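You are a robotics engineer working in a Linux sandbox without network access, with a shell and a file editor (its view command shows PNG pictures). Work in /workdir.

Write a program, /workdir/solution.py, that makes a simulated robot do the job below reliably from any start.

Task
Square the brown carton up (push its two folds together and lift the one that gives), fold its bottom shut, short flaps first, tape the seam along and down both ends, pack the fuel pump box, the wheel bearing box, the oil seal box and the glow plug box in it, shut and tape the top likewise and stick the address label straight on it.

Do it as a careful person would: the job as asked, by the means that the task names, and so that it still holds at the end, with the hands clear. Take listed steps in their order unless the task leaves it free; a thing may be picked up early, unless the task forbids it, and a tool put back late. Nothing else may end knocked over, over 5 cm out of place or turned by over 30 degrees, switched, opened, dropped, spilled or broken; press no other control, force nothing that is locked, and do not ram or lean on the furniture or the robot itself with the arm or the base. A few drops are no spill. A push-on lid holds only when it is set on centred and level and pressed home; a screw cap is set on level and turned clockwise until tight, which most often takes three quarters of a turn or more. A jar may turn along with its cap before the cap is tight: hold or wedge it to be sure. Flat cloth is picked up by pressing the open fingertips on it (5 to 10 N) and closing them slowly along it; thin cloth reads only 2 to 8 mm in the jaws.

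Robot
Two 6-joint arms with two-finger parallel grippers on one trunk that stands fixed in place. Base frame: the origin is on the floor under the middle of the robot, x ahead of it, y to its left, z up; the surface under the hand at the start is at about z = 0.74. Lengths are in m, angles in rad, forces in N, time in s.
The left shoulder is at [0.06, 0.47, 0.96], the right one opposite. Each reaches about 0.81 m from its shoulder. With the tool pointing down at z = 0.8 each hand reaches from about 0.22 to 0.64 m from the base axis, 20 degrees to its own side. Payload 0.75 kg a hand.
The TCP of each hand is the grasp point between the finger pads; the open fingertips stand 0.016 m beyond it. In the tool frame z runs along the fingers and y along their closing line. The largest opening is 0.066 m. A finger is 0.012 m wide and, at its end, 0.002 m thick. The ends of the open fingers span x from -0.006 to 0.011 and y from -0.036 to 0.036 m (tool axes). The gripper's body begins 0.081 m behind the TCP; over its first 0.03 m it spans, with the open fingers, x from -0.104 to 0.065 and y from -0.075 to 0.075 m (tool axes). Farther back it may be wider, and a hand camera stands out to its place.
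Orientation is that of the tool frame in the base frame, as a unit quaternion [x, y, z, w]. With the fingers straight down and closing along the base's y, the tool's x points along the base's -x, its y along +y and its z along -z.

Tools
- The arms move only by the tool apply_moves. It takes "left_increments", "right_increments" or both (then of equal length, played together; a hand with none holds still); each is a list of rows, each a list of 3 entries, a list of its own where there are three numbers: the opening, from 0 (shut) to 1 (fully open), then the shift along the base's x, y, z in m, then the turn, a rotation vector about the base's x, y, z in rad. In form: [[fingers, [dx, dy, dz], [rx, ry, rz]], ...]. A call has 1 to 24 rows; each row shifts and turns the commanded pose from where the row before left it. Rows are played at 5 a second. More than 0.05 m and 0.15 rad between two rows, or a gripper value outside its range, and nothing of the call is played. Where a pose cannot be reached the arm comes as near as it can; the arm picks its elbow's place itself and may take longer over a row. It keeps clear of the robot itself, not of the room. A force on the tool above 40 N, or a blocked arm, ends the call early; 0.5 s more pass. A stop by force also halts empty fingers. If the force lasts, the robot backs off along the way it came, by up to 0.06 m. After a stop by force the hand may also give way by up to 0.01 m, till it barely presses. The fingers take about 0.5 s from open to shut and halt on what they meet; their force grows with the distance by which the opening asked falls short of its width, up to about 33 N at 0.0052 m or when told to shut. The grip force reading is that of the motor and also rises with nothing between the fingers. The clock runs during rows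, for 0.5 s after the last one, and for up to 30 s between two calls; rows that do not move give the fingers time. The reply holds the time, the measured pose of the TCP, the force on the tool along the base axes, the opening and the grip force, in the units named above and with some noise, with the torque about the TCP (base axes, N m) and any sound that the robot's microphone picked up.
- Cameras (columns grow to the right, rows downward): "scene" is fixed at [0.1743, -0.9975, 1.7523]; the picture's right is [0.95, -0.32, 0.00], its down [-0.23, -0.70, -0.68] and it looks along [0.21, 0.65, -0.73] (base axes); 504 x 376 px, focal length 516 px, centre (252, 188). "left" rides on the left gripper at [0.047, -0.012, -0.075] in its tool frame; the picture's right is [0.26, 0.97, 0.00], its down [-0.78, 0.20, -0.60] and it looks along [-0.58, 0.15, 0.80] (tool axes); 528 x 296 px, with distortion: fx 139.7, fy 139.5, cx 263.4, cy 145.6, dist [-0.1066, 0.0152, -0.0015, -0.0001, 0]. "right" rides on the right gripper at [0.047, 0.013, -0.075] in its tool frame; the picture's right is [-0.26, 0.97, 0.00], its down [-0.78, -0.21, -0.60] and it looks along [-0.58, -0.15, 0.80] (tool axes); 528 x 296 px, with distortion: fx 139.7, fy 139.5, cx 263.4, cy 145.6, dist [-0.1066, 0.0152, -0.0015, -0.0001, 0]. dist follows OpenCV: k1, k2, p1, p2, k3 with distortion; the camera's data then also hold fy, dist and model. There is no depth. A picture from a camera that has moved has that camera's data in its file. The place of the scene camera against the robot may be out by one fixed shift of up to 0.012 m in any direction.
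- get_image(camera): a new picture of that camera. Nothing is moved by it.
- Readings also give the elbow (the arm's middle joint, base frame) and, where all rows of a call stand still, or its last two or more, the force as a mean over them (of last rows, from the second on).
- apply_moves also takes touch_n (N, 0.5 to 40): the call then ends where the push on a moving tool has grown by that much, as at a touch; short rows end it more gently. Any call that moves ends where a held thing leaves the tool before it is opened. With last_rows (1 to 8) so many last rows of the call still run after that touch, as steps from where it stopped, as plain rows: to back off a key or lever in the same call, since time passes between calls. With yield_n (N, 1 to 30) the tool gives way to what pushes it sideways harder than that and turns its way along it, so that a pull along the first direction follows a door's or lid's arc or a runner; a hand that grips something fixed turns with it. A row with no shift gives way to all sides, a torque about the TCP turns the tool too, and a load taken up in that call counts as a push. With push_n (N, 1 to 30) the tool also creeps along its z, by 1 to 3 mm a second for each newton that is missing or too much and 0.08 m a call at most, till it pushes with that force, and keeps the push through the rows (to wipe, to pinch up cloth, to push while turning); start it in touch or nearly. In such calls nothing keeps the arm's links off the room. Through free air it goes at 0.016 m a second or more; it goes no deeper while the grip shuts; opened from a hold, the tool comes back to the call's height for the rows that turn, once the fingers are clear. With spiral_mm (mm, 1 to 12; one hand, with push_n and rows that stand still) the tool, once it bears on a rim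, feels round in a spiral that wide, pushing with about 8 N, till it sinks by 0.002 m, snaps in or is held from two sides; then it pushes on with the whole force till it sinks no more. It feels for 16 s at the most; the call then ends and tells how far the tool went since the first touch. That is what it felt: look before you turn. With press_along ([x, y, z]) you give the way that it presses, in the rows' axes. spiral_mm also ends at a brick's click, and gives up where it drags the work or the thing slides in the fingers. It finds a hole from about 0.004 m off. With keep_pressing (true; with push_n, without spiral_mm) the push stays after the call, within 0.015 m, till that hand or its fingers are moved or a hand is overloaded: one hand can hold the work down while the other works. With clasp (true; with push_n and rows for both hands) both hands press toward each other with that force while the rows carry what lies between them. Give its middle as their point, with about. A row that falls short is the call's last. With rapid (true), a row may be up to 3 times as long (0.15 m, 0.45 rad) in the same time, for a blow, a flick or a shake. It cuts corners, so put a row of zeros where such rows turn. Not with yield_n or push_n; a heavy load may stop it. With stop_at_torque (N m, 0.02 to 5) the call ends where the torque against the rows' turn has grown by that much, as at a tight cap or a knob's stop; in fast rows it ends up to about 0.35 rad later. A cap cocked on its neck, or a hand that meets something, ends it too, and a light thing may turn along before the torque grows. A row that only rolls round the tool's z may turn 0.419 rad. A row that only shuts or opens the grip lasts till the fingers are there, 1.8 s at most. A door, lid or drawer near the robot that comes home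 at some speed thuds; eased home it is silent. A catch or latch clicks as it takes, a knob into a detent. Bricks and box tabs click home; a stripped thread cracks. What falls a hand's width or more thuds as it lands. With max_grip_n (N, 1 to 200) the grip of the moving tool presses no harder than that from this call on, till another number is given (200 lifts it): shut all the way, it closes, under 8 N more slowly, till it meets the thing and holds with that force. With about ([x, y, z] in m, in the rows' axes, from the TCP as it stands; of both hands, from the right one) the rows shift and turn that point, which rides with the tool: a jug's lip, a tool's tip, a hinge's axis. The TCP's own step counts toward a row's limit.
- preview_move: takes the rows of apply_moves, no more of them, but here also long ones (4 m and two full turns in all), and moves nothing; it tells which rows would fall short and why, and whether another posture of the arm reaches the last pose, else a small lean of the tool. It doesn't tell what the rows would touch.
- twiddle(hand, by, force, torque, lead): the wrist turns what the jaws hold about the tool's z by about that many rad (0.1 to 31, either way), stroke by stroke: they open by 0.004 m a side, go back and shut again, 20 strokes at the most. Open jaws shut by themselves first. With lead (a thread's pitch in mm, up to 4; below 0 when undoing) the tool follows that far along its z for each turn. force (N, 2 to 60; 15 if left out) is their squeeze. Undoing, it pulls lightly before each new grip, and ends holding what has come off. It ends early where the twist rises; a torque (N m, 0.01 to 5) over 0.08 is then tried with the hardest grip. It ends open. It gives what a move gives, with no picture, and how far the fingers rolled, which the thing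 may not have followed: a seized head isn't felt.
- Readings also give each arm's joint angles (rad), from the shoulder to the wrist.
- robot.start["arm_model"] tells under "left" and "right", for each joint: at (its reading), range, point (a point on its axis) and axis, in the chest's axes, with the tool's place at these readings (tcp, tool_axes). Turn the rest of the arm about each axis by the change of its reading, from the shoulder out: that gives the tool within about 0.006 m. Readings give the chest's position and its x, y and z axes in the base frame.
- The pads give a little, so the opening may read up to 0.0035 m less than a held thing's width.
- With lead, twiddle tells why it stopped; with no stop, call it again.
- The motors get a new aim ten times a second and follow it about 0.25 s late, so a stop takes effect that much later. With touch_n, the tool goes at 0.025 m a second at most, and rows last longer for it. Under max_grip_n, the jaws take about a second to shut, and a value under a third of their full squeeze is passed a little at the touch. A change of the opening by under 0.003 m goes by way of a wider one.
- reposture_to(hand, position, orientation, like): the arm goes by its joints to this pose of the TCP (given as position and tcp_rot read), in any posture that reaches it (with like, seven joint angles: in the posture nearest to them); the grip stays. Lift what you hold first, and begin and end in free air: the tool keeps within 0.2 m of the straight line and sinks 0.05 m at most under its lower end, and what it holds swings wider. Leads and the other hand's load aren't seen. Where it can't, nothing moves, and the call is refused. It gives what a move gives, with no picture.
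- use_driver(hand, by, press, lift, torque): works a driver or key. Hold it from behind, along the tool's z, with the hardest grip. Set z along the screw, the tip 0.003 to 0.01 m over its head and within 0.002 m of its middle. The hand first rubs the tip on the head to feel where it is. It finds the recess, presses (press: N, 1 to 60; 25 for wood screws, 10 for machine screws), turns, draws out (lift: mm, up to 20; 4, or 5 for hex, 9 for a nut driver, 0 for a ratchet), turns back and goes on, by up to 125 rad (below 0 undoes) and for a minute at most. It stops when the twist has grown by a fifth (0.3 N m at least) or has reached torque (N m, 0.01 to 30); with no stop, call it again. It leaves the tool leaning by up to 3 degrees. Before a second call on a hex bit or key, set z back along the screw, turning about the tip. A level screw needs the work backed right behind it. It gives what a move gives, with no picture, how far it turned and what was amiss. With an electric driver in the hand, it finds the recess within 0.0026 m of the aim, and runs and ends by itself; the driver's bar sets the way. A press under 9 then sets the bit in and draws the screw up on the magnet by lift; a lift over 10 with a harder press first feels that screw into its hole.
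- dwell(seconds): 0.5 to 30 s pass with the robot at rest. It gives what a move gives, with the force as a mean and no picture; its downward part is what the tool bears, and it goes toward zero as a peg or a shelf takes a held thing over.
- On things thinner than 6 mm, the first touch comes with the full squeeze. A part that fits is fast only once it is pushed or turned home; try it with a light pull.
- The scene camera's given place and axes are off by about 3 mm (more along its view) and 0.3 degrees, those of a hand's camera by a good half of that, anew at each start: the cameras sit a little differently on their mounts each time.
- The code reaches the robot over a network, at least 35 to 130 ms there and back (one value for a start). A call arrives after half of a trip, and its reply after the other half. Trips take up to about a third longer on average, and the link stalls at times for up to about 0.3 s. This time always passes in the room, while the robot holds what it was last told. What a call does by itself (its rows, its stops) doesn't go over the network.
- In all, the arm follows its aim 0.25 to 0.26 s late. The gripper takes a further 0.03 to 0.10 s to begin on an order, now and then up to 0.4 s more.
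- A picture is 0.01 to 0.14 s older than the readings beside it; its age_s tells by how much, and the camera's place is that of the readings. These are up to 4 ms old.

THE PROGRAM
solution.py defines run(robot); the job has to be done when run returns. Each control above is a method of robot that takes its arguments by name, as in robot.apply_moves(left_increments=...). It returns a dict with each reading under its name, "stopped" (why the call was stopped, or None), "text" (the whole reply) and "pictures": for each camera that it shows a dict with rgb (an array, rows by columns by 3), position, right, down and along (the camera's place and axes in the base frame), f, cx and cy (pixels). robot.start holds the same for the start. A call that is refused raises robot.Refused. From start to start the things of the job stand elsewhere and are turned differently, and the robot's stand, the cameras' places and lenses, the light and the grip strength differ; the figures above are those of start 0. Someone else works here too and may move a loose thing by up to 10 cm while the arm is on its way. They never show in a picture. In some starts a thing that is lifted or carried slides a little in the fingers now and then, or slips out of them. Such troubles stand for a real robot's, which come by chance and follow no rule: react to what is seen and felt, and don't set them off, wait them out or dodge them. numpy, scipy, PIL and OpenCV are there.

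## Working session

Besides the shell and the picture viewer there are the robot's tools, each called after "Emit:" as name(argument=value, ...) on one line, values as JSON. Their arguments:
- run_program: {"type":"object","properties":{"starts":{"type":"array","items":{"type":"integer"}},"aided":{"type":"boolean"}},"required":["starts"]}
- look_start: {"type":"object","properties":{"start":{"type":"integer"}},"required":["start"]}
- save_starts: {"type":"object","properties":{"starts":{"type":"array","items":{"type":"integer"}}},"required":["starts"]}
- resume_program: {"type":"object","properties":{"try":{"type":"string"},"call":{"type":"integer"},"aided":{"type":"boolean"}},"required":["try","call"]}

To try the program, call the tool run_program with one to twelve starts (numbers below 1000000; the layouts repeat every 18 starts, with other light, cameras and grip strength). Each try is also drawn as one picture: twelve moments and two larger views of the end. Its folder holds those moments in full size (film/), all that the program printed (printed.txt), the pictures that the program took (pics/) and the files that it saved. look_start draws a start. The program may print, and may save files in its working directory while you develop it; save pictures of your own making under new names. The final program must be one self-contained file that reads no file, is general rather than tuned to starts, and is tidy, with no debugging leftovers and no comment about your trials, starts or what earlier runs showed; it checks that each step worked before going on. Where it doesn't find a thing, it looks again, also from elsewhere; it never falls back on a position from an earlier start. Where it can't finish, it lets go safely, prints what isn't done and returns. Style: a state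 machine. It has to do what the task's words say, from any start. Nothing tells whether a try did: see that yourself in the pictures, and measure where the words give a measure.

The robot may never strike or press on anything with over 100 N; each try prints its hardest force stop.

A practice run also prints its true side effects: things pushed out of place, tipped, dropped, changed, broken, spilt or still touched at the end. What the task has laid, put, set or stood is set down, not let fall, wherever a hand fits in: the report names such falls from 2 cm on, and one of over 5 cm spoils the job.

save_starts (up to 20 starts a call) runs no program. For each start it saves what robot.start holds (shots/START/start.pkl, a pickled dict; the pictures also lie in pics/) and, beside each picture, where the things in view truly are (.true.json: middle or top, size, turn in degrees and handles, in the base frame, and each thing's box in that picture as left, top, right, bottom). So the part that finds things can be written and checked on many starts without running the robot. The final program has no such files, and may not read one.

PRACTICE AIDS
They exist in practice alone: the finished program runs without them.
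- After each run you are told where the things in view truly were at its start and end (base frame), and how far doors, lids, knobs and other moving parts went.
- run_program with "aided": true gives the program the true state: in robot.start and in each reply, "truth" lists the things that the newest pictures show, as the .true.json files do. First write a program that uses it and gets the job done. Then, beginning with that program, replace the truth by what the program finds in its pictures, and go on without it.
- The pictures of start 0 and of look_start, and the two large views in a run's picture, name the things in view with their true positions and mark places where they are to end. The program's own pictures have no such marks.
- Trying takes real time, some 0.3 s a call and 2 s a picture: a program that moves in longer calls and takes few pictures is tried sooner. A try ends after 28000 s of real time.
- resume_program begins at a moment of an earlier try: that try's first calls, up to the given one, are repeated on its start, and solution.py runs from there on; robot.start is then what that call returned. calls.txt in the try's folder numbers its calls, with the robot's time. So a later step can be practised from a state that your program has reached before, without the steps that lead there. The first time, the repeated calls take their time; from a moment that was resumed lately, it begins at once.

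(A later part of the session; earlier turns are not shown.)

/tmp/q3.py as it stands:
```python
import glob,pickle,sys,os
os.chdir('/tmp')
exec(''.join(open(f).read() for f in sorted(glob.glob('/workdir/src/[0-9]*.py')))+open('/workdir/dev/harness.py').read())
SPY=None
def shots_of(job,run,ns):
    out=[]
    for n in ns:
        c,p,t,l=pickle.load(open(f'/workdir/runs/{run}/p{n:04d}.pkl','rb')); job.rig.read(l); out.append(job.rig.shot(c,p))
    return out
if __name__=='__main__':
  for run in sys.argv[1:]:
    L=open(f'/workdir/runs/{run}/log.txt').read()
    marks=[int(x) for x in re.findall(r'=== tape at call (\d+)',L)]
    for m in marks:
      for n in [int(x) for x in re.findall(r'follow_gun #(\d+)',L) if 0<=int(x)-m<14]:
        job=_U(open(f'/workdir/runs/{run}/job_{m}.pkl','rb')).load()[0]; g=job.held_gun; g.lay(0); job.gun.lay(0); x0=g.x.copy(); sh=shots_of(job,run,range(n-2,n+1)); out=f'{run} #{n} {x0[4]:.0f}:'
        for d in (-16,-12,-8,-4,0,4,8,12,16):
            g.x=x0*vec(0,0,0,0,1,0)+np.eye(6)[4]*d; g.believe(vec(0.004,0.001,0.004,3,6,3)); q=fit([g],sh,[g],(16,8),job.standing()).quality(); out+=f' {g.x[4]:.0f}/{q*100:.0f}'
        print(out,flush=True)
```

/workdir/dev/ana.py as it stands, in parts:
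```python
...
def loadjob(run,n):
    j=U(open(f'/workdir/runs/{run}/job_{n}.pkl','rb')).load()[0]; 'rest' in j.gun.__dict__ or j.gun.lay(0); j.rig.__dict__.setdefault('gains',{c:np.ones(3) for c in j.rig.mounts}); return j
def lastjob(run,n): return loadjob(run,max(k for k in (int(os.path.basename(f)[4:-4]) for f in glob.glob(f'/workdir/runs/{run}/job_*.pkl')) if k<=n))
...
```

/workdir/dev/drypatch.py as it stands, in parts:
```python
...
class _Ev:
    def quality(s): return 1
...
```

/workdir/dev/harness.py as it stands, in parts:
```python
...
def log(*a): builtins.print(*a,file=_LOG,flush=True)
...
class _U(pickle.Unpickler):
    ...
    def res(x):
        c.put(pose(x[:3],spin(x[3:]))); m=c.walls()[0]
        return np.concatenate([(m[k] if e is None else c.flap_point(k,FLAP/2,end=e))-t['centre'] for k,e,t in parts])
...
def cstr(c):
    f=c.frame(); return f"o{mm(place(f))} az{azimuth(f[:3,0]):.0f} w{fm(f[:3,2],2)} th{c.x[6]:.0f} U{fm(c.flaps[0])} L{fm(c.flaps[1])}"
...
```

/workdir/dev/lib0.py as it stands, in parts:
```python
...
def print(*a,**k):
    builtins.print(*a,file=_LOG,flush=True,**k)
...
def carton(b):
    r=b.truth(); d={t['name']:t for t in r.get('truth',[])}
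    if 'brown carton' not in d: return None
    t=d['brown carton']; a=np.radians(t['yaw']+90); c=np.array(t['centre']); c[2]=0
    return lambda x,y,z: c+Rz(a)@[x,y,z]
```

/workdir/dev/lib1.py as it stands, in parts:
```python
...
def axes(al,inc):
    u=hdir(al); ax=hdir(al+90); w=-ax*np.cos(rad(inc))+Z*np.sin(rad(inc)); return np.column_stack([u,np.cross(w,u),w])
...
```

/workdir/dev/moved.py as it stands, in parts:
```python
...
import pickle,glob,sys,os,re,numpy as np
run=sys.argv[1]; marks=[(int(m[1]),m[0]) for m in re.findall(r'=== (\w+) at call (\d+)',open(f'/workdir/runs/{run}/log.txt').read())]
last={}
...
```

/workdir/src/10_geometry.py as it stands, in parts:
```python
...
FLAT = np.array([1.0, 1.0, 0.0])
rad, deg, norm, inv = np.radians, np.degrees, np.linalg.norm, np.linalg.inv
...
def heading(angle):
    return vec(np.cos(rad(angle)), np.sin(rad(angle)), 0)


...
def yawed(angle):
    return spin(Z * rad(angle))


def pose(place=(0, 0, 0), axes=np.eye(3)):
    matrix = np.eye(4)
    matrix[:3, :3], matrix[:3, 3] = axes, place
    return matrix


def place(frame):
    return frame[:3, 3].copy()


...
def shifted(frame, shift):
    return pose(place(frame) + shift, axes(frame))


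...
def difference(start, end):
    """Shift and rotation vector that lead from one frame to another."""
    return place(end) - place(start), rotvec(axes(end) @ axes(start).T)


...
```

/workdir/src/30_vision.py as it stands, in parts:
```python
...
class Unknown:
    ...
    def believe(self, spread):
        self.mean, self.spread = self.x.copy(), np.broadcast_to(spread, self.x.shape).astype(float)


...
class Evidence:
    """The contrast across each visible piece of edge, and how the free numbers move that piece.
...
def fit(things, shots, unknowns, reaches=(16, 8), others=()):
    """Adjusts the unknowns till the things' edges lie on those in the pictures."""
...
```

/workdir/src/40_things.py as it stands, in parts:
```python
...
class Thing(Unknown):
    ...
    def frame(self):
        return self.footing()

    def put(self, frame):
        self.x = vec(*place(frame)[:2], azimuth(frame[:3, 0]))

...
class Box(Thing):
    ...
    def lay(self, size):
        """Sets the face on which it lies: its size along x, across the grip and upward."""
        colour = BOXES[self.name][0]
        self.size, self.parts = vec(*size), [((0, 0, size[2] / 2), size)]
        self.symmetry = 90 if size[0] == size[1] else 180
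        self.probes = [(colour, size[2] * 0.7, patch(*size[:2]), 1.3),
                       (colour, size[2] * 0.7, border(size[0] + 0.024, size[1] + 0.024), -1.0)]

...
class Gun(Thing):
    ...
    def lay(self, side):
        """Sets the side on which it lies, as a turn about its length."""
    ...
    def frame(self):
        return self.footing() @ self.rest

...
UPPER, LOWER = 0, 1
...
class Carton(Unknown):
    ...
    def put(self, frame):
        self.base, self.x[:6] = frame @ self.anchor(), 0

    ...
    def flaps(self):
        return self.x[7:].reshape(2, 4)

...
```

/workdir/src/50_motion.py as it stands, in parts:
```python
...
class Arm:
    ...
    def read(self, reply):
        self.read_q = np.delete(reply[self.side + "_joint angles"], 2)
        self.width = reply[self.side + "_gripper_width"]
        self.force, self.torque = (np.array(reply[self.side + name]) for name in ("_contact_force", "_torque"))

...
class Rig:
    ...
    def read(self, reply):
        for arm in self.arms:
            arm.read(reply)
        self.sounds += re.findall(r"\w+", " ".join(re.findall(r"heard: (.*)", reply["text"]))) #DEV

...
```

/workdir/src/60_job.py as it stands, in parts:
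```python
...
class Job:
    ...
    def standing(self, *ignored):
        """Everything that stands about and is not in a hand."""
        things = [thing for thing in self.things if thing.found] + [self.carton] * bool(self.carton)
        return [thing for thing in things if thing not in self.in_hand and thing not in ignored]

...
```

```bash
cd /workdir; for f in runs/*/log.txt; do n=$(grep -c "^=== recover" $f); [ $n -gt 0 ] && [ -n "$(ls $(dirname $f)/p0*.pkl 2>/dev/null)" ] && echo -n "$(basename $(dirname $f)):$n "; done; echo; grep -n "^def light" -A14 dev/harness.py; grep -n "^def steps" -A32 dev/harness.py; grep -n "^def true_carton\|^def cstr\|^def truth\|^def carton_" dev/harness.py; nproc
```

```text
092_start6:1 093_start1:2 093_start12:11 093_start15:4 093_start16:2 093_start2:1 093_start5:11 095_start27:1 097_start23:11 098_start16:11 098_start21:1 098_start27:1 098_start6:1 099_start16:1 104_start50:5 106_start50:6 110_start116:6 
191:def light():
192-    global gunlog,labellog,truth
193-    full=truth; gunlog=labellog=lambda *a:None
194-    truth=lambda tag='',*c: full(tag,*c) if tag=='trouble' else None
195-def chaos(robot,boxes=2,guns=1,rates=(110,160)):
196-    """drops what is carried at random rows"""
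197-    rng=np.random.default_rng(int(abs(robot.start['left_position'][0])*1e6+np.asarray(robot.start['pictures']['scene']['rgb']).sum()))
198-    left={'box':[rng.integers(5,rates[0]*2) for _ in range(boxes)],'gun':[rng.integers(5,rates[1]*2) for _ in range(guns)]}
199-    adv=Job.advance; call=Rig.call; st={'state':None}
200-    def advance(s,state):
201-        st['state']=state; return adv(s,state)
202-    def call2(s,arms,control,**k):
203-        kind={'pack':'box','take_gun':'gun','tape':'gun','put_gun_back':'gun'}.get(st['state'])
204-        for a in arms:
205-            key=a.side+'_increments'
128:def steps(robot,stop=(),verbose=(),skip=None,go_on=True,limit=200,setup={}):
129-    job,state=begin(robot); job.__dict__.update(setup); instrument(); state=skip or state
130-    try:
131-        n=0
132-        while state!='done' and state not in stop and (n:=n+1)<limit:
133-            SPY.verbose=state in verbose; nx=job.advance(state)
134-            if nx=='recover' and not go_on: mark(job,nx); break
135-            if state=='survey': SPY.seen={}; report(job); log('   edge',job.edge)
136-            state=nx; mark(job,state)
137-    except Trouble as e:
138-        log('TROUBLE',state,e); show('',*job.rig.arms); truth('trouble','scene','left','right')
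139-    if job.rig.sounds: log('sounds',set(job.rig.sounds))
140-    return job
141-
142-def gunerr(job):
143-    t=SPY.seen.get('red tape gun'); g=job.held_gun; f=g.frame()
144-    if not t: return 'gun not seen'
145-    c=np.array(t['centre']); h=np.array(t['handles'][0]); ec=c-apply(f,(0,0,0.029)); eh=h-apply(f,Gun.HANDLE-X*0.007)
146-    r=apply(f,Gun.ROLLER)+ec+(ec-eh)*1.5; tc=true_carton(SPY.seen) if len(SPY.seen)>3 else None
147-    cf=(tc or job.carton).frame() if not getattr(job,'upright',False) else job.carton.frame(); l=apply(inv(cf),r)-Z*0.0523
148-    return f"x{mm(g.x[:3])}{fm(g.x[3:])} truth-est centre{mm(axes(job.carton.frame()).T@ec)} handle{mm(axes(job.carton.frame()).T@eh)} tilt{t.get('tilt')} roller in carton{mm(l)} "+(f'o{mm(place(tc.frame()))}' if tc else '')
149-def gunlog(job,tag):
150-    job.look('left','scene'); log('   GUN',tag,f'#{SPY.n}',gunerr(job).split('roller in')[-1],'T%.2f'%(job.right.torque@job.carton.frame()[:3,1]),'w%.1f'%(job.right.width*1000),job.rig.sounds.count('rip'),set(job.rig.sounds)); SPY.seen={}
151-_fg=Job.follow_gun
152-def _fg2(s,*a,**k):
153-    r=_fg(s,*a,**k); log(f'  follow_gun #{SPY.n}',gunerr(s)); SPY.seen={}
154-    for i,x in enumerate(SPY.shots): sketch(x,[s.held_gun],f'gun{SPY.n}_{i}.png',s.standing())
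155-    return r
156-Job.follow_gun=_fg2
157-def sketch(shot,things,name,others=(),sc=2):
158-    ev=Evidence(things,[shot],[],5,others); im=cv2.resize(shot.rgb[...,::-1],None,fx=sc,fy=sc,interpolation=cv2.INTER_CUBIC)
159-    for u,s in zip(ev.pixels,ev.support() if len(ev.edge) else []): cv2.circle(im,tuple(np.round((u+0.5)*sc-0.5).astype(int)),1,(0,255,0) if s>0.5 else (255,0,255),-1)
160-    cv2.imwrite(name,im)
51:def true_carton(things,guess=None):
69:def cstr(c):
71:def truth(tag='',*cams):
2
```

```bash
cd /workdir; cat > /tmp/r3.py <<'E'
exec(open('/tmp/q3.py').read().split("if __name__")[0])
import time,copy
def load(run,n):
    job=_U(open(f'/workdir/runs/{run}/job_{n}.pkl','rb')).load()[0]
    job.gun.lay(getattr(job.gun,'side',0) or 0)
    return job
def cases():
    out=[]
    for run in sorted(os.listdir('/workdir/runs')):
        f=f'/workdir/runs/{run}/log.txt'
        if not os.path.exists(f) or int(run[:3])<92: continue
        marks=re.findall(r'=== (\w+) at call (\d+)',open(f).read())
        for (s,a),(s2,b) in zip(marks,marks[1:]):
            if s=='recover':
                ns=[n for n in range(int(a)+1,int(b)+1) if os.path.exists(f'/workdir/runs/{run}/p{n:04d}.pkl')]
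                if len(ns)>=6 and all(os.path.exists(f'/workdir/runs/{run}/job_{k}.pkl') for k in (a,b)): out.append((run,int(a),int(b),ns,s2))
    return out
if __name__=='__main__':
    for c in cases():
        try:
            j=load(c[0],c[2]); print(c[0],c[1],c[2],len(c[3]),c[4],j.failed,j.upright,j.seams,'%.2f'%j.carton.quality,cstr(j.carton))
        except Exception as e: print(c[:3],repr(e)[:60])
E
python3 /tmp/r3.py | cut -c1-150 | awk 'NR%2==1'
```

```text
092_start6 426 468 14 pack pack True 0 0.51 o(414,-184,792) az146 w(0.00,0.00,1.00) th93 U(-8,-0,-31,1) L(90,90,90,90)
093_start1 547 574 7 pack pack True 1 0.51 o(380,-194,792) az150 w(0.00,0.00,1.00) th93 U(-17,-0,-23,-0) L(90,90,90,90)
093_start12 409 436 7 turn_over turn_over False 1 0.48 o(342,-184,866) az151 w(0.00,0.00,1.00) th88 U(83,96,76,87) L(0,0,0,0)
093_start15 434 476 14 pack pack True 1 0.52 o(382,-198,792) az151 w(0.00,0.00,1.00) th93 U(-17,0,-22,0) L(90,90,90,90)
093_start15 985 1028 14 check_tape put_gun_back True 1 0.45 o(385,-198,792) az151 w(0.00,0.00,1.00) th94 U(78,86,85,81) L(90,90,90,90)
093_start16 494 536 14 pack pack True 1 0.52 o(395,-195,792) az150 w(0.00,0.00,1.00) th93 U(-17,-0,-23,1) L(90,90,90,90)
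093_start5 444 471 7 pack pack True 1 0.49 o(380,-218,792) az149 w(0.00,0.00,1.00) th92 U(-17,1,-22,-0) L(90,90,90,90)
093_start5 568 595 7 pack pack True 1 0.50 o(380,-218,792) az149 w(0.00,0.00,1.00) th92 U(-17,1,-22,-0) L(90,90,90,90)
093_start5 692 719 7 pack pack True 1 0.49 o(380,-218,792) az149 w(0.00,0.00,1.00) th92 U(-17,1,-22,-0) L(90,90,90,90)
093_start5 816 843 7 pack pack True 1 0.49 o(380,-218,792) az149 w(0.00,0.00,1.00) th92 U(-17,1,-22,-0) L(90,90,90,90)
093_start5 940 967 7 pack pack True 1 0.50 o(380,-218,792) az149 w(0.00,0.00,1.00) th92 U(-17,1,-22,-0) L(90,90,90,90)
095_start27 1156 1199 14 check_tape put_gun_back True 1 0.49 o(386,-204,792) az150 w(0.00,0.00,1.00) th93 U(78,86,78,82) L(90,90,90,90)
097_start23 298 358 24 recover tape False 0 0.53 o(372,-158,866) az146 w(0.00,0.00,1.00) th87 U(52,89,53,87) L(0,0,0,0)
097_start23 418 478 24 recover tape False 0 0.52 o(371,-158,866) az146 w(0.00,0.00,1.00) th88 U(52,90,53,86) L(0,0,0,0)
097_start23 538 598 24 recover tape False 0 0.53 o(371,-158,866) az146 w(0.00,0.00,1.00) th87 U(52,89,53,87) L(0,0,0,0)
097_start23 658 718 24 recover tape False 0 0.52 o(371,-158,866) az146 w(0.00,0.00,1.00) th88 U(52,89,53,87) L(0,0,0,0)
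097_start23 778 838 24 recover tape False 0 0.52 o(371,-158,866) az146 w(0.00,0.00,1.00) th88 U(52,89,53,87) L(0,0,0,0)
098_start16 920 983 24 recover put_gun_back True 1 0.46 o(391,-195,792) az150 w(0.00,0.00,1.00) th93 U(78,87,79,82) L(90,90,90,90)
098_start16 1045 1107 24 recover put_gun_back True 1 0.45 o(391,-194,792) az150 w(0.00,0.00,1.00) th93 U(59,87,64,81) L(90,90,90,90)
098_start16 1169 1231 24 recover put_gun_back True 1 0.45 o(391,-195,792) az150 w(0.00,0.00,1.00) th94 U(58,87,28,84) L(90,90,90,90)
098_start16 1293 1355 24 recover put_gun_back True 1 0.46 o(391,-195,792) az150 w(0.00,0.00,1.00) th94 U(58,87,28,84) L(90,90,90,90)
098_start16 1417 1479 24 recover put_gun_back True 1 0.46 o(391,-195,792) az150 w(0.00,0.00,1.00) th94 U(58,86,28,84) L(90,90,90,90)
098_start27 600 630 7 pack pack True 1 0.53 o(382,-203,792) az149 w(0.00,0.00,1.00) th93 U(-16,1,-23,-0) L(90,90,90,90)
099_start16 982 1070 7 check_tape put_gun_back True 2 0.47 o(389,-200,792) az152 w(0.00,0.00,1.00) th93 U(78,87,78,87) L(90,90,90,90)
104_start50 500 529 7 pack pack True 1 0.50 o(385,-195,792) az151 w(0.00,0.00,1.00) th93 U(-16,-0,-23,-0) L(90,90,90,90)
104_start50 703 732 7 pack pack True 1 0.51 o(386,-195,792) az151 w(0.00,0.00,1.00) th93 U(-16,-0,-22,1) L(90,90,90,90)
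106_start50 498 528 7 fetch_gun tape True 1 0.38 o(385,-195,792) az151 w(0.00,0.00,1.00) th93 U(-17,0,-22,-0) L(90,90,90,90)
106_start50 668 697 7 fetch_gun tape True 1 0.39 o(385,-195,792) az151 w(0.00,0.00,1.00) th93 U(-17,0,-22,-0) L(90,90,90,90)
106_start50 835 864 7 turn_gun tape True 1 0.39 o(385,-195,792) az151 w(0.00,0.00,1.00) th93 U(-17,0,-22,-0) L(90,90,90,90)
110_start116 318 349 8 fold_long check_tape False 0 0.21 o(404,-183,866) az165 w(0.00,0.00,1.00) th85 U(89,84,88,85) L(0,0,0,0)
110_start116 406 437 8 fold_long fold_long False 0 0.26 o(434,-130,866) az166 w(0.00,0.00,1.00) th87 U(51,90,56,86) L(0,0,0,0)
110_start116 474 505 8 fold_long fold_long False 0 0.28 o(409,-123,866) az167 w(0.00,0.00,1.00) th92 U(47,98,50,107) L(0,0,0,0)
```

```bash
cd /workdir; cat > /tmp/r4.py <<'E'
exec(open('/tmp/r3.py').read().split("if __name__=='__main__':\n    for c in cases")[0])
import inspect
log=lambda *a:None
seen=set(); C=[]
for c in cases():
    if c[0] in ('092_start6','093_start12','093_start15','095_start27','097_start23','099_start16','104_start50','110_start116') and (c[0] not in seen or c[0][:3]=='110' and c[1]==406):
        seen.add(c[0]); C.append(c)
rng=np.random.default_rng(int(sys.argv[1]))
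for run,a,b,ns,_ in C:
    job=load(run,b); ct=job.carton
    # last roam: ends with the first scene picture
    cams=[pickle.load(open(f'/workdir/runs/{run}/p{n:04d}.pkl','rb'))[0] for n in ns]
    k=cams.index('scene'); sh=shots_of(job,run,ns[:k+1])
    if run[:3]=='110':
        ct.x[6:]=(89,52,88,58,88,1,1,1,-1); ct.put(pose((0.32,-0.082,0.866) if a==318 else (0.304,-0.1,0.866),yawed(167)))
    true,x0=ct.frame(),ct.x.copy(); others=job.standing(ct); out=''
    for trial in range(4):
        d=heading(rng.uniform(0,360))*rng.uniform(0.03,0.15); t=rng.uniform(-25,25)
        start=pose(place(true)+d,yawed(t)@axes(true)); T=time.process_time(); res=[]
        for way in (np.zeros(3),*(heading(turn)*0.09 for turn in range(0,360,60))):
            ct.x=x0.copy(); ct.flaps[UPPER]+=rng.normal(size=4)*4; ct.put(shifted(start,way))
            ct.believe(np.r_[FLAT*0.04,Z*15,0,np.zeros(8)])
            fit([ct],sh[-1:],[ct],(30,14,8),others)
            q=Evidence([ct],sh,[],5,others).quality(); q1=Evidence([ct],sh[-1:],[],5,others).quality()
            s,w=difference(true,ct.frame()); res.append((q1,q,norm(s)*1000,deg(norm(w))))
        best=max(res); good=sum(r[2]<15 and r[3]<6 for r in res); bad=[r[0] for r in res if not(r[2]<15 and r[3]<6)]
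        out+=f' | {norm(d)*100:.0f}cm {t:.0f}: q{best[0]:.2f}/{best[1]:.2f} e{best[2]:.0f},{best[3]:.0f} n{good} bad{max(bad,default=0):.2f}'
    print(run,out,'%.1fs'%(time.process_time()-T),flush=True)
E
python3 /tmp/r4.py 0
```

```text
Traceback (most recent call last):
  File "/tmp/r4.py", line 13, in <module>
    k=cams.index('scene'); sh=shots_of(job,run,ns[:k+1])
                              ~~~~~~~~^^^^^^^^^^^^^^^^^^
  File "<string>", line 8, in shots_of
  File "<string>", line 1241, in shot
AttributeError: 'Rig' object has no attribute 'gains'
```

```bash
cd /workdir; python3 - <<'E'
s=open('/tmp/r3.py').read()
s=s.replace("    return job\n","    if not hasattr(job.rig,'gains'): job.rig.gains={c:np.ones(3) for c in job.rig.mounts}\n    return job\n",1)
open('/tmp/r3.py','w').write(s)
E
python3 /tmp/r4.py 0
```

```text
092_start6  | 6cm -23: q0.55/0.45 e2,0 n1 bad0.41 | 5cm 11: q0.61/0.48 e0,0 n3 bad0.36 | 10cm -10: q0.59/0.46 e1,0 n2 bad0.39 | 5cm 24: q0.33/0.23 e56,26 n0 bad0.33 2.3s
093_start12  | 6cm -19: q0.45/0.45 e1,0 n3 bad0.30 | 13cm -22: q0.34/0.28 e27,1 n0 bad0.34 | 10cm -15: q0.45/0.44 e1,0 n2 bad0.31 | 4cm -21: q0.45/0.44 e0,0 n2 bad0.29 1.6s
093_start15  | 12cm -1: q0.53/0.45 e0,0 n1 bad0.38 | 13cm 10: q0.57/0.45 e3,0 n1 bad0.37 | 6cm -15: q0.59/0.49 e2,0 n3 bad0.34 | 8cm 25: q0.56/0.41 e4,0 n1 bad0.33 1.9s
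095_start27  | 3cm -15: q0.54/0.40 e4,1 n2 bad0.49 | 12cm 24: q0.54/0.43 e2,0 n1 bad0.44 | 9cm 17: q0.52/0.40 e2,1 n1 bad0.47 | 12cm 16: q0.47/0.26 e56,0 n0 bad0.47 1.0s
097_start23  | 14cm 23: q0.53/0.46 e0,0 n1 bad0.34 | 7cm 0: q0.55/0.48 e1,0 n4 bad0.28 | 6cm -11: q0.55/0.50 e1,0 n3 bad0.35 | 10cm -19: q0.56/0.47 e1,0 n2 bad0.38 1.4s
099_start16  | 6cm 13: q0.46/0.38 e0,0 n3 bad0.33 | 8cm 23: q0.45/0.38 e0,1 n1 bad0.33 | 13cm -24: q0.45/0.39 e0,1 n1 bad0.31 | 12cm 3: q0.49/0.42 e0,0 n1 bad0.34 2.2s
104_start50  | 14cm -11: q0.51/0.44 e0,0 n1 bad0.39 | 12cm -6: q0.56/0.47 e1,0 n1 bad0.38 | 6cm -18: q0.55/0.47 e2,0 n2 bad0.40 | 11cm -12: q0.56/0.47 e1,0 n1 bad0.37 1.9s
110_start116  | 13cm 0: q0.57/0.49 e3,1 n1 bad0.35 | 7cm -25: q0.62/0.52 e4,1 n2 bad0.44 | 11cm -5: q0.58/0.49 e3,2 n2 bad0.37 | 4cm -10: q0.62/0.51 e4,1 n4 bad0.36 1.8s
110_start116  | 4cm 21: q0.58/0.49 e2,1 n2 bad0.37 | 10cm 8: q0.61/0.53 e3,0 n2 bad0.33 | 12cm -12: q0.53/0.48 e3,0 n1 bad0.29 | 10cm -18: q0.60/0.52 e3,0 n2 bad0.38 1.7s
```

```bash
cd /workdir; cat src/65_pack.py src/66_label.py | grep -v '#DEV$'
```

```text
    # -------- packing

    def berth(self, box):
        """The right hand's frame for a box in the carton: two stacks, one at either end."""
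        frame, order = self.carton.frame(), self.boxes.index(box)
        for side in (1, -1) if order < 2 else (-1, 1):
            course = frame[:3, 0] * side
            spot = pose((place(frame) + course * (0.046 if order == 1 else 0.05)) * FLAT, yawed(azimuth(course)))
            under = apply(spot, level(patch(*box.size[:2]), 0))
            floor = max([BENCH + 2 * CARD] + [other.top() for other in self.packed
                                              if distance_to(other.blocks())(under + Z * other.top()).min() < 0.001])
            if floor + box.size[2] < BRIM:
                return tip_at(place(spot) + Z * (floor + box.size[2] - BITE), leaning(azimuth(course), PACKING, 180))
        raise Trouble(f"no room for the {box.name} in the carton")

    def inside(self, box):
        return (np.abs(apply(inv(self.carton.frame()), place(box.frame()))[:2]) < (LENGTH / 2, WIDTH / 2)).all()

    def picks(self, box, frame, grips, ease):
        """Merit, arm and grip for each way to lift a box from a place, the best first."""
        heights, slack = ((0, 0.06, 0.12), 0.025) if self.inside(box) else ([0], 0.0)
        picks = [(min(ease[arm](raised(frame @ grip, height), slack) for height in heights) - 5 * norm(place(grip)[:2]),
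                  arm, grip) for arm in ease for grip in grips]
        return sorted((pick for pick in picks if pick[0] > 0.1), key=first, reverse=True)

    def spots(self, box, keep_clear=()):
        """Free places on the bench for a box, the nearest first."""
        room, rim = self.room(box), level(border(max(box.size[0], box.size[2]), box.size[1]), 0.015)
        for point in sorted(patch(0.4, 1.1, (0.46, -0.21), 35), key=lambda point: norm(point - box.x[:2])):
            on_bench = point[0] > self.edge + 0.055 and point[1] < self.left_end
            if on_bench and all(norm(point - other) > 0.18 for other in keep_clear):
                spots = [pose((*point, BENCH), yawed(turn)) for turn in range(0, box.symmetry, 30)]
                yield from (spot for spot in spots if room(apply(spot, rim)).min() > 0.015)

    def next_hop(self, box, keep_clear=()):
        """The arm, its grip on a box and the box's next frame on the bench, or no frame if it can go right in.

        keep_clear: the box is only to get away from these points."""
        right, ease = self.right, {arm: arm.ease(box, OPENING) for arm in self.rig.arms}
        lifting, packing, level_turn = box.lifting_grips(), box.grips([PACKING], [180]), [np.eye(4)]
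        if box.size[2] > box.size[0]:
            turns = [pose(Z * box.size[0] / 2, yawed(turn) @ spin(Y * rad(angle))) @ pose(Z * -box.size[2] / 2)
                     for turn, angle in product((0, 180), (90, -90))]
            ways = [(box.grips((35, 45, 55), (0, 180)), turns, []), (lifting, level_turn, box.grips([45], (0, 180)))]
        elif keep_clear:
            ways = [(lifting, level_turn, [])]
        else:
            for merit, arm, grip in self.picks(box, box.frame(), packing, {right: ease[right]}):
                if merit > 0.4:
                    return arm, grip, None
            ways = [(lifting, level_turn, packing), (lifting, level_turn, box.grips((20, 30, 40), [0]))]
        for grips, turns, onward in ways:
            best, picks = (0.1, None), self.picks(box, box.frame(), grips, ease)
            for spot in self.spots(box, keep_clear) if picks else ():
                limit = max((ease[right](spot @ grip) for grip in onward), default=1) - 0.4
                for (merit, arm, grip), turn in product(picks, turns):
                    if min(merit, limit) > best[0]:
                        hop = min(merit, limit, ease[arm](spot @ turn @ grip)), (arm, grip, spot @ turn)
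                        best = max(best, hop, key=first)
                if best[0] > min(0.5, picks[0][0] - 0.01):
                    break
            if best[1]:
                return best[1]

    def draw_near(self, box):
        """Drags a box that no hand can lift to where one can. Tells whether there was a way to."""
        start, room = box.frame(), self.room(box)
        ease = {arm: arm.ease(box, OPENING) for arm in self.rig.arms}
        if self.picks(box, start, box.lifting_grips(), ease):
            return False
        touches = []
        for arm in self.rig.arms:
            rating, toward = arm.ease(box, 0), azimuth(place(start) - SHOULDERS[arm.side]) - box.x[2]
            for turn, tilt, roll in product(range(-75, 76, 15), (15, 30, 38, 45, 55), (0, 90, -90)):
                grip = tip_at(Z * box.size[2], leaning(toward + turn, tilt, roll))
                touches.append((rating(start @ grip) * (1 - abs(turn) / 300 - abs(tilt - 30) / 100), rating, arm, grip))
        touches = sorted(touches, key=first)[-12:]
        rim = apply(start, level(border(*box.size[:2]), 0.015))
        for way in (heading(toward) * length for length in np.arange(0.04, 0.2, 0.02) for toward in range(0, 360, 30)):
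            goal = shifted(start, way)
            free = min(room(rim + way * share).min() for share in np.linspace(0.1, 1, 10)) > 0.008
            picks = self.picks(box, goal, box.lifting_grips(), ease) if free and goal[0, 3] > self.edge + 0.055 else []
            if picks and picks[0][0] > 0.5:
                merit, arm, grip = max(((min(merit, rating(goal @ grip)), arm, grip)
                                        for merit, rating, arm, grip in touches), key=first)
                if merit > 0.15:
                    arm.fingers(0.0)
                    self.drag(arm, box, grip, goal)
                    return True
        return False

    def pick(self, arm, box, grip):
        """Lifts a box. Tells whether it was still where it had been seen."""
        depth = 0.12 if self.inside(box) else 0.0
        arm.travel(raised(box.frame() @ grip, depth + 0.07), box.frame() @ grip, wrist=1)
        if not self.still_there(box, arm.side):
            return False
        arm.move(raised(box.frame() @ grip, 0.028))
        arm.settle()
        if not self.still_there(box, arm.side):
            return False
        arm.straddle(box.frame() @ grip, 0.023, f"the {box.name}")
        arm.fingers(0.0)
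        self.in_hand.add(box)
        arm.take(apply(box.frame(), level(patch(*box.size[:2], count=3), box.size[2] / 2)), box.size[2] * 0.6)
        arm.shift(Z * (depth * 1.25 + 0.04), speed=0.06)
        self.check_hold(arm, box)
        return True

    def check_hold(self, arm, box):
        if not -0.005 < arm.width - box.size[1] < 0.003:
            raise Trouble(f"the {box.name} is not in the {arm.side} hand")

    def set_down(self, arm, box, grip, goal, floor=BENCH):
        arm.move(raised(goal, 0.008), speed=0.06)
        arm.settle(Z, 0.002)
        self.check_hold(arm, box)
        arm.feel(-Z, 0.016, force=3)
        frame = arm.frame @ inv(grip)
        if frame[2, 2] < 0.5:
            frame = pose(apply(frame, Z * box.size[2] / 2) * FLAT, yawed(azimuth(frame[:3, 1]) - 90))
            box.lay(box.size[::-1])
        box.put(frame)
        box.floor = floor
        arm.release(min((box.size[1] + 0.014) / OPENING, 1.0))
        self.in_hand.remove(box)

    def pack(self):
        """Takes the next box a step on: into the carton, or to where the right hand can take it from."""
        waiting = [box for box in self.boxes if box not in self.packed]
        if not waiting:
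            return "fold_short"
        for arm in self.rig.arms:
            arm.grip = 1.0
            self.park(arm)
        box, hop, busy = waiting[0], self.next_hop(waiting[0]), [waiting[0].x[:2], HANDOVER]
        self.visits[box.name] += self.inside(box)
        if self.inside(box) and box.top() < BRIM and (not hop or self.visits[box.name] > 4):
            print(f"The {box.name} stays in the carton as it has fallen")
            self.packed.append(box)
            return "pack"
        if not hop and self.draw_near(box):
            return "pack"
        for gap, other in sorted(((norm(other.x[:2] - busy, axis=1).min(), other) for other in waiting[1:]), key=first):
            if not hop and gap < 0.16:
                box, hop = other, self.next_hop(other, busy)
        if not hop:
            raise Trouble(f"no way to bring the {waiting[0].name} to the carton")
        arm, grip, spot = hop
        if not self.pick(arm, box, grip):
            return "pack"
        if spot is None:
            self.stow(box, grip)
        else:
            arm.travel(raised(spot @ grip, 0.04), spot @ grip)
            self.set_down(arm, box, grip, spot @ grip)
            arm.shift(Z * 0.07)
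            self.find_again(box, arm.side)
        return "pack"

    def stow(self, box, grip):
        right = self.right
        right.travel(raised(self.berth(box), 0.19), self.berth(box))
        self.follow(self.look("right", "left", "scene"), corner=1, flaps=2)
        right.move(raised(self.berth(box), 0.1))
        right.settle()
        self.set_down(right, box, grip, self.berth(box), (self.berth(box) @ inv(grip))[2, 3])
        right.shift(Z * 0.03, speed=0.05)
        right.move(raised(self.berth(box), 0.16))
        shots = self.look("right")
        self.follow(shots + self.look("scene"), corner=1, flaps=2)
        if not locate(box, shots, [self.carton], box.x, 0.03):
            self.in_hand.add(box)
            raise Trouble(f"the {box.name} is not seen in its place in the carton")
        self.packed.append(box)

    def find_fallen(self, box, shots):
        """Finds a box that is not where it was meant to be: on the bench, or else in the carton."""
        tops = [(vec(*other.x[:2], other.top()), 0.05) for other in self.packed]
        if not locate_fallen(box, shots, self.standing(box), tops):
            raise Trouble(f"the {box.name} is not in sight")
        if self.inside(box):
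            box.floor = max(box.floor, BENCH + 2 * CARD)
        self.in_hand.remove(box)

    # -------- labelling

    def take_label(self):
        """Pinches the label's free edge and peels it off the feeder."""
        feeder, arm, depth = self.feeder, self.left, HeldLabel.PINCH

        def pinch(inward, height=0.0):
            edge = apply(feeder.frame(), (0, inward - feeder.LABEL[1] / 2, feeder.HEIGHT + height))
            return tip_at(edge, leaning(feeder.x[2] + 90, 60, 90))

        self.park(self.right)
        arm.grip = 0.45
        arm.travel(pinch(-0.03, 0.05), pinch(-0.02), pinch(depth), pinch(depth, 0.1))
        if not self.still_there(feeder, "left", "scene"):
            return "take_label"
        arm.move(pinch(-0.02))
        arm.settle()
        arm.move(pinch(depth), speed=0.04)
        arm.settle()
        arm.fingers(0.0)
        arm.move(pinch(depth, 0.03), pinch(depth - 0.01, 0.11), speed=0.04)
        arm.take(apply(HeldLabel(arm).frame(), level(patch(0.06, 0.11, count=3), 0)), 0.025)
        return "lay_label"

    def on_label(self, along, height):
        """A point given from where the label's middle is to lie."""
        return apply(self.carton.frame(), self.address + vec(along, 0, TOP + height))

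    def over_label(self, along, height):
        return tip_at(self.on_label(along, height), leaning(azimuth(self.carton.frame()[:3, 0]), 20, 180))

    def lay_label(self):
        """Lets the label's free end down on the carton first and lays it from there."""
        carton, left, right, label = self.carton, self.left, self.right, HeldLabel(self.left)

        def laying():
            tool, end = leaning(azimuth(-carton.frame()[:3, 0]), 62, 90), Feeder.LABEL[1] / 2 - label.PINCH
            way = (-0.022, 0.095), (-0.022, 0.078), (-0.016, 0.055), (-0.008, 0.04), (-0.003, 0.025), (0, 0.008)
            return [tip_at(self.on_label(end + along, height), tool) @ inv(label.slip()) for along, height in way]

        for along in np.arange(0, 0.04, 0.005):
            self.address = vec(along, -0.026, 0)
            if left.posture_for(laying())[1] > 1.14:
                break
        left.travel(*laying())
        right.grip = 0.75
        right.travel(self.over_label(-0.09, 0.11), self.over_label(-0.05, 0))
        shots = self.look("right", "scene")
        self.follow(shots, shift=0.005, turn=2, corner=0.5)
        label.believe(vec(0.004, 0.004, 5, 3))
        label.quality = fit([label], shots, [label], (20, 8), [carton]).quality()
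        if label.quality < 0.33 or label.likeness(shots, []) < 0.4:
            raise Trouble("the label is not in the left hand")
        left.move(laying()[1], speed=0.04)
        left.settle()
        left.move(*laying()[2:], speed=0.04)
        return "press_label"

    def press_label(self):
        """The right hand pats the label down toward the left one, pins it while that lets go, and pats the rest."""
        left, right, course = self.left, self.right, self.carton.frame()[:3, 0]

        def pat(spots):
            right.move(*[self.over_label(along, height) for along in spots
                         for height in (0.009, -0.011, -0.011, 0.009, 0.009)], speed=0.07)

        right.move(self.over_label(-0.05, 0.015))
        right.settle()
        pat(np.arange(-0.05, 0.005, 0.0125))
        right.press(-Z * 12, aim=self.over_label(0, 0))
        left.grip, left.cargo = 0.25, left.cargo[:0]
        left.shift(Z * 0.005)
        left.fingers(0.25)
        left.move(shifted(left.aim, course * 0.03), shifted(left.aim, course * 0.06 + Z * 0.03), speed=0.04)
        self.park(left)
        right.let_up(Z * 0.012)
        pat(np.arange(0.0125, 0.055, 0.0125))
        right.grip = 0.2
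        pat(np.arange(0.05, -0.055, -0.0125))
        right.grip = 1.0
        right.shift(Z * 0.1)
        return "check_label"

    def check_label(self):
        carton, label, shots = self.carton, Label("address label"), self.look("right", "scene")
        self.follow(shots, corner=0.5)
        label.floor = place(carton.frame())[2] + TOP
        found = locate(label, shots, [], place(carton.frame()), 0.12)
        if not found or abs(wrap(label.x[2] - azimuth(carton.frame()[:3, 0]), 90)) > 6:
            raise Trouble("the label does not lie straight on the carton")
        self.park(self.right)
        return "done"
```

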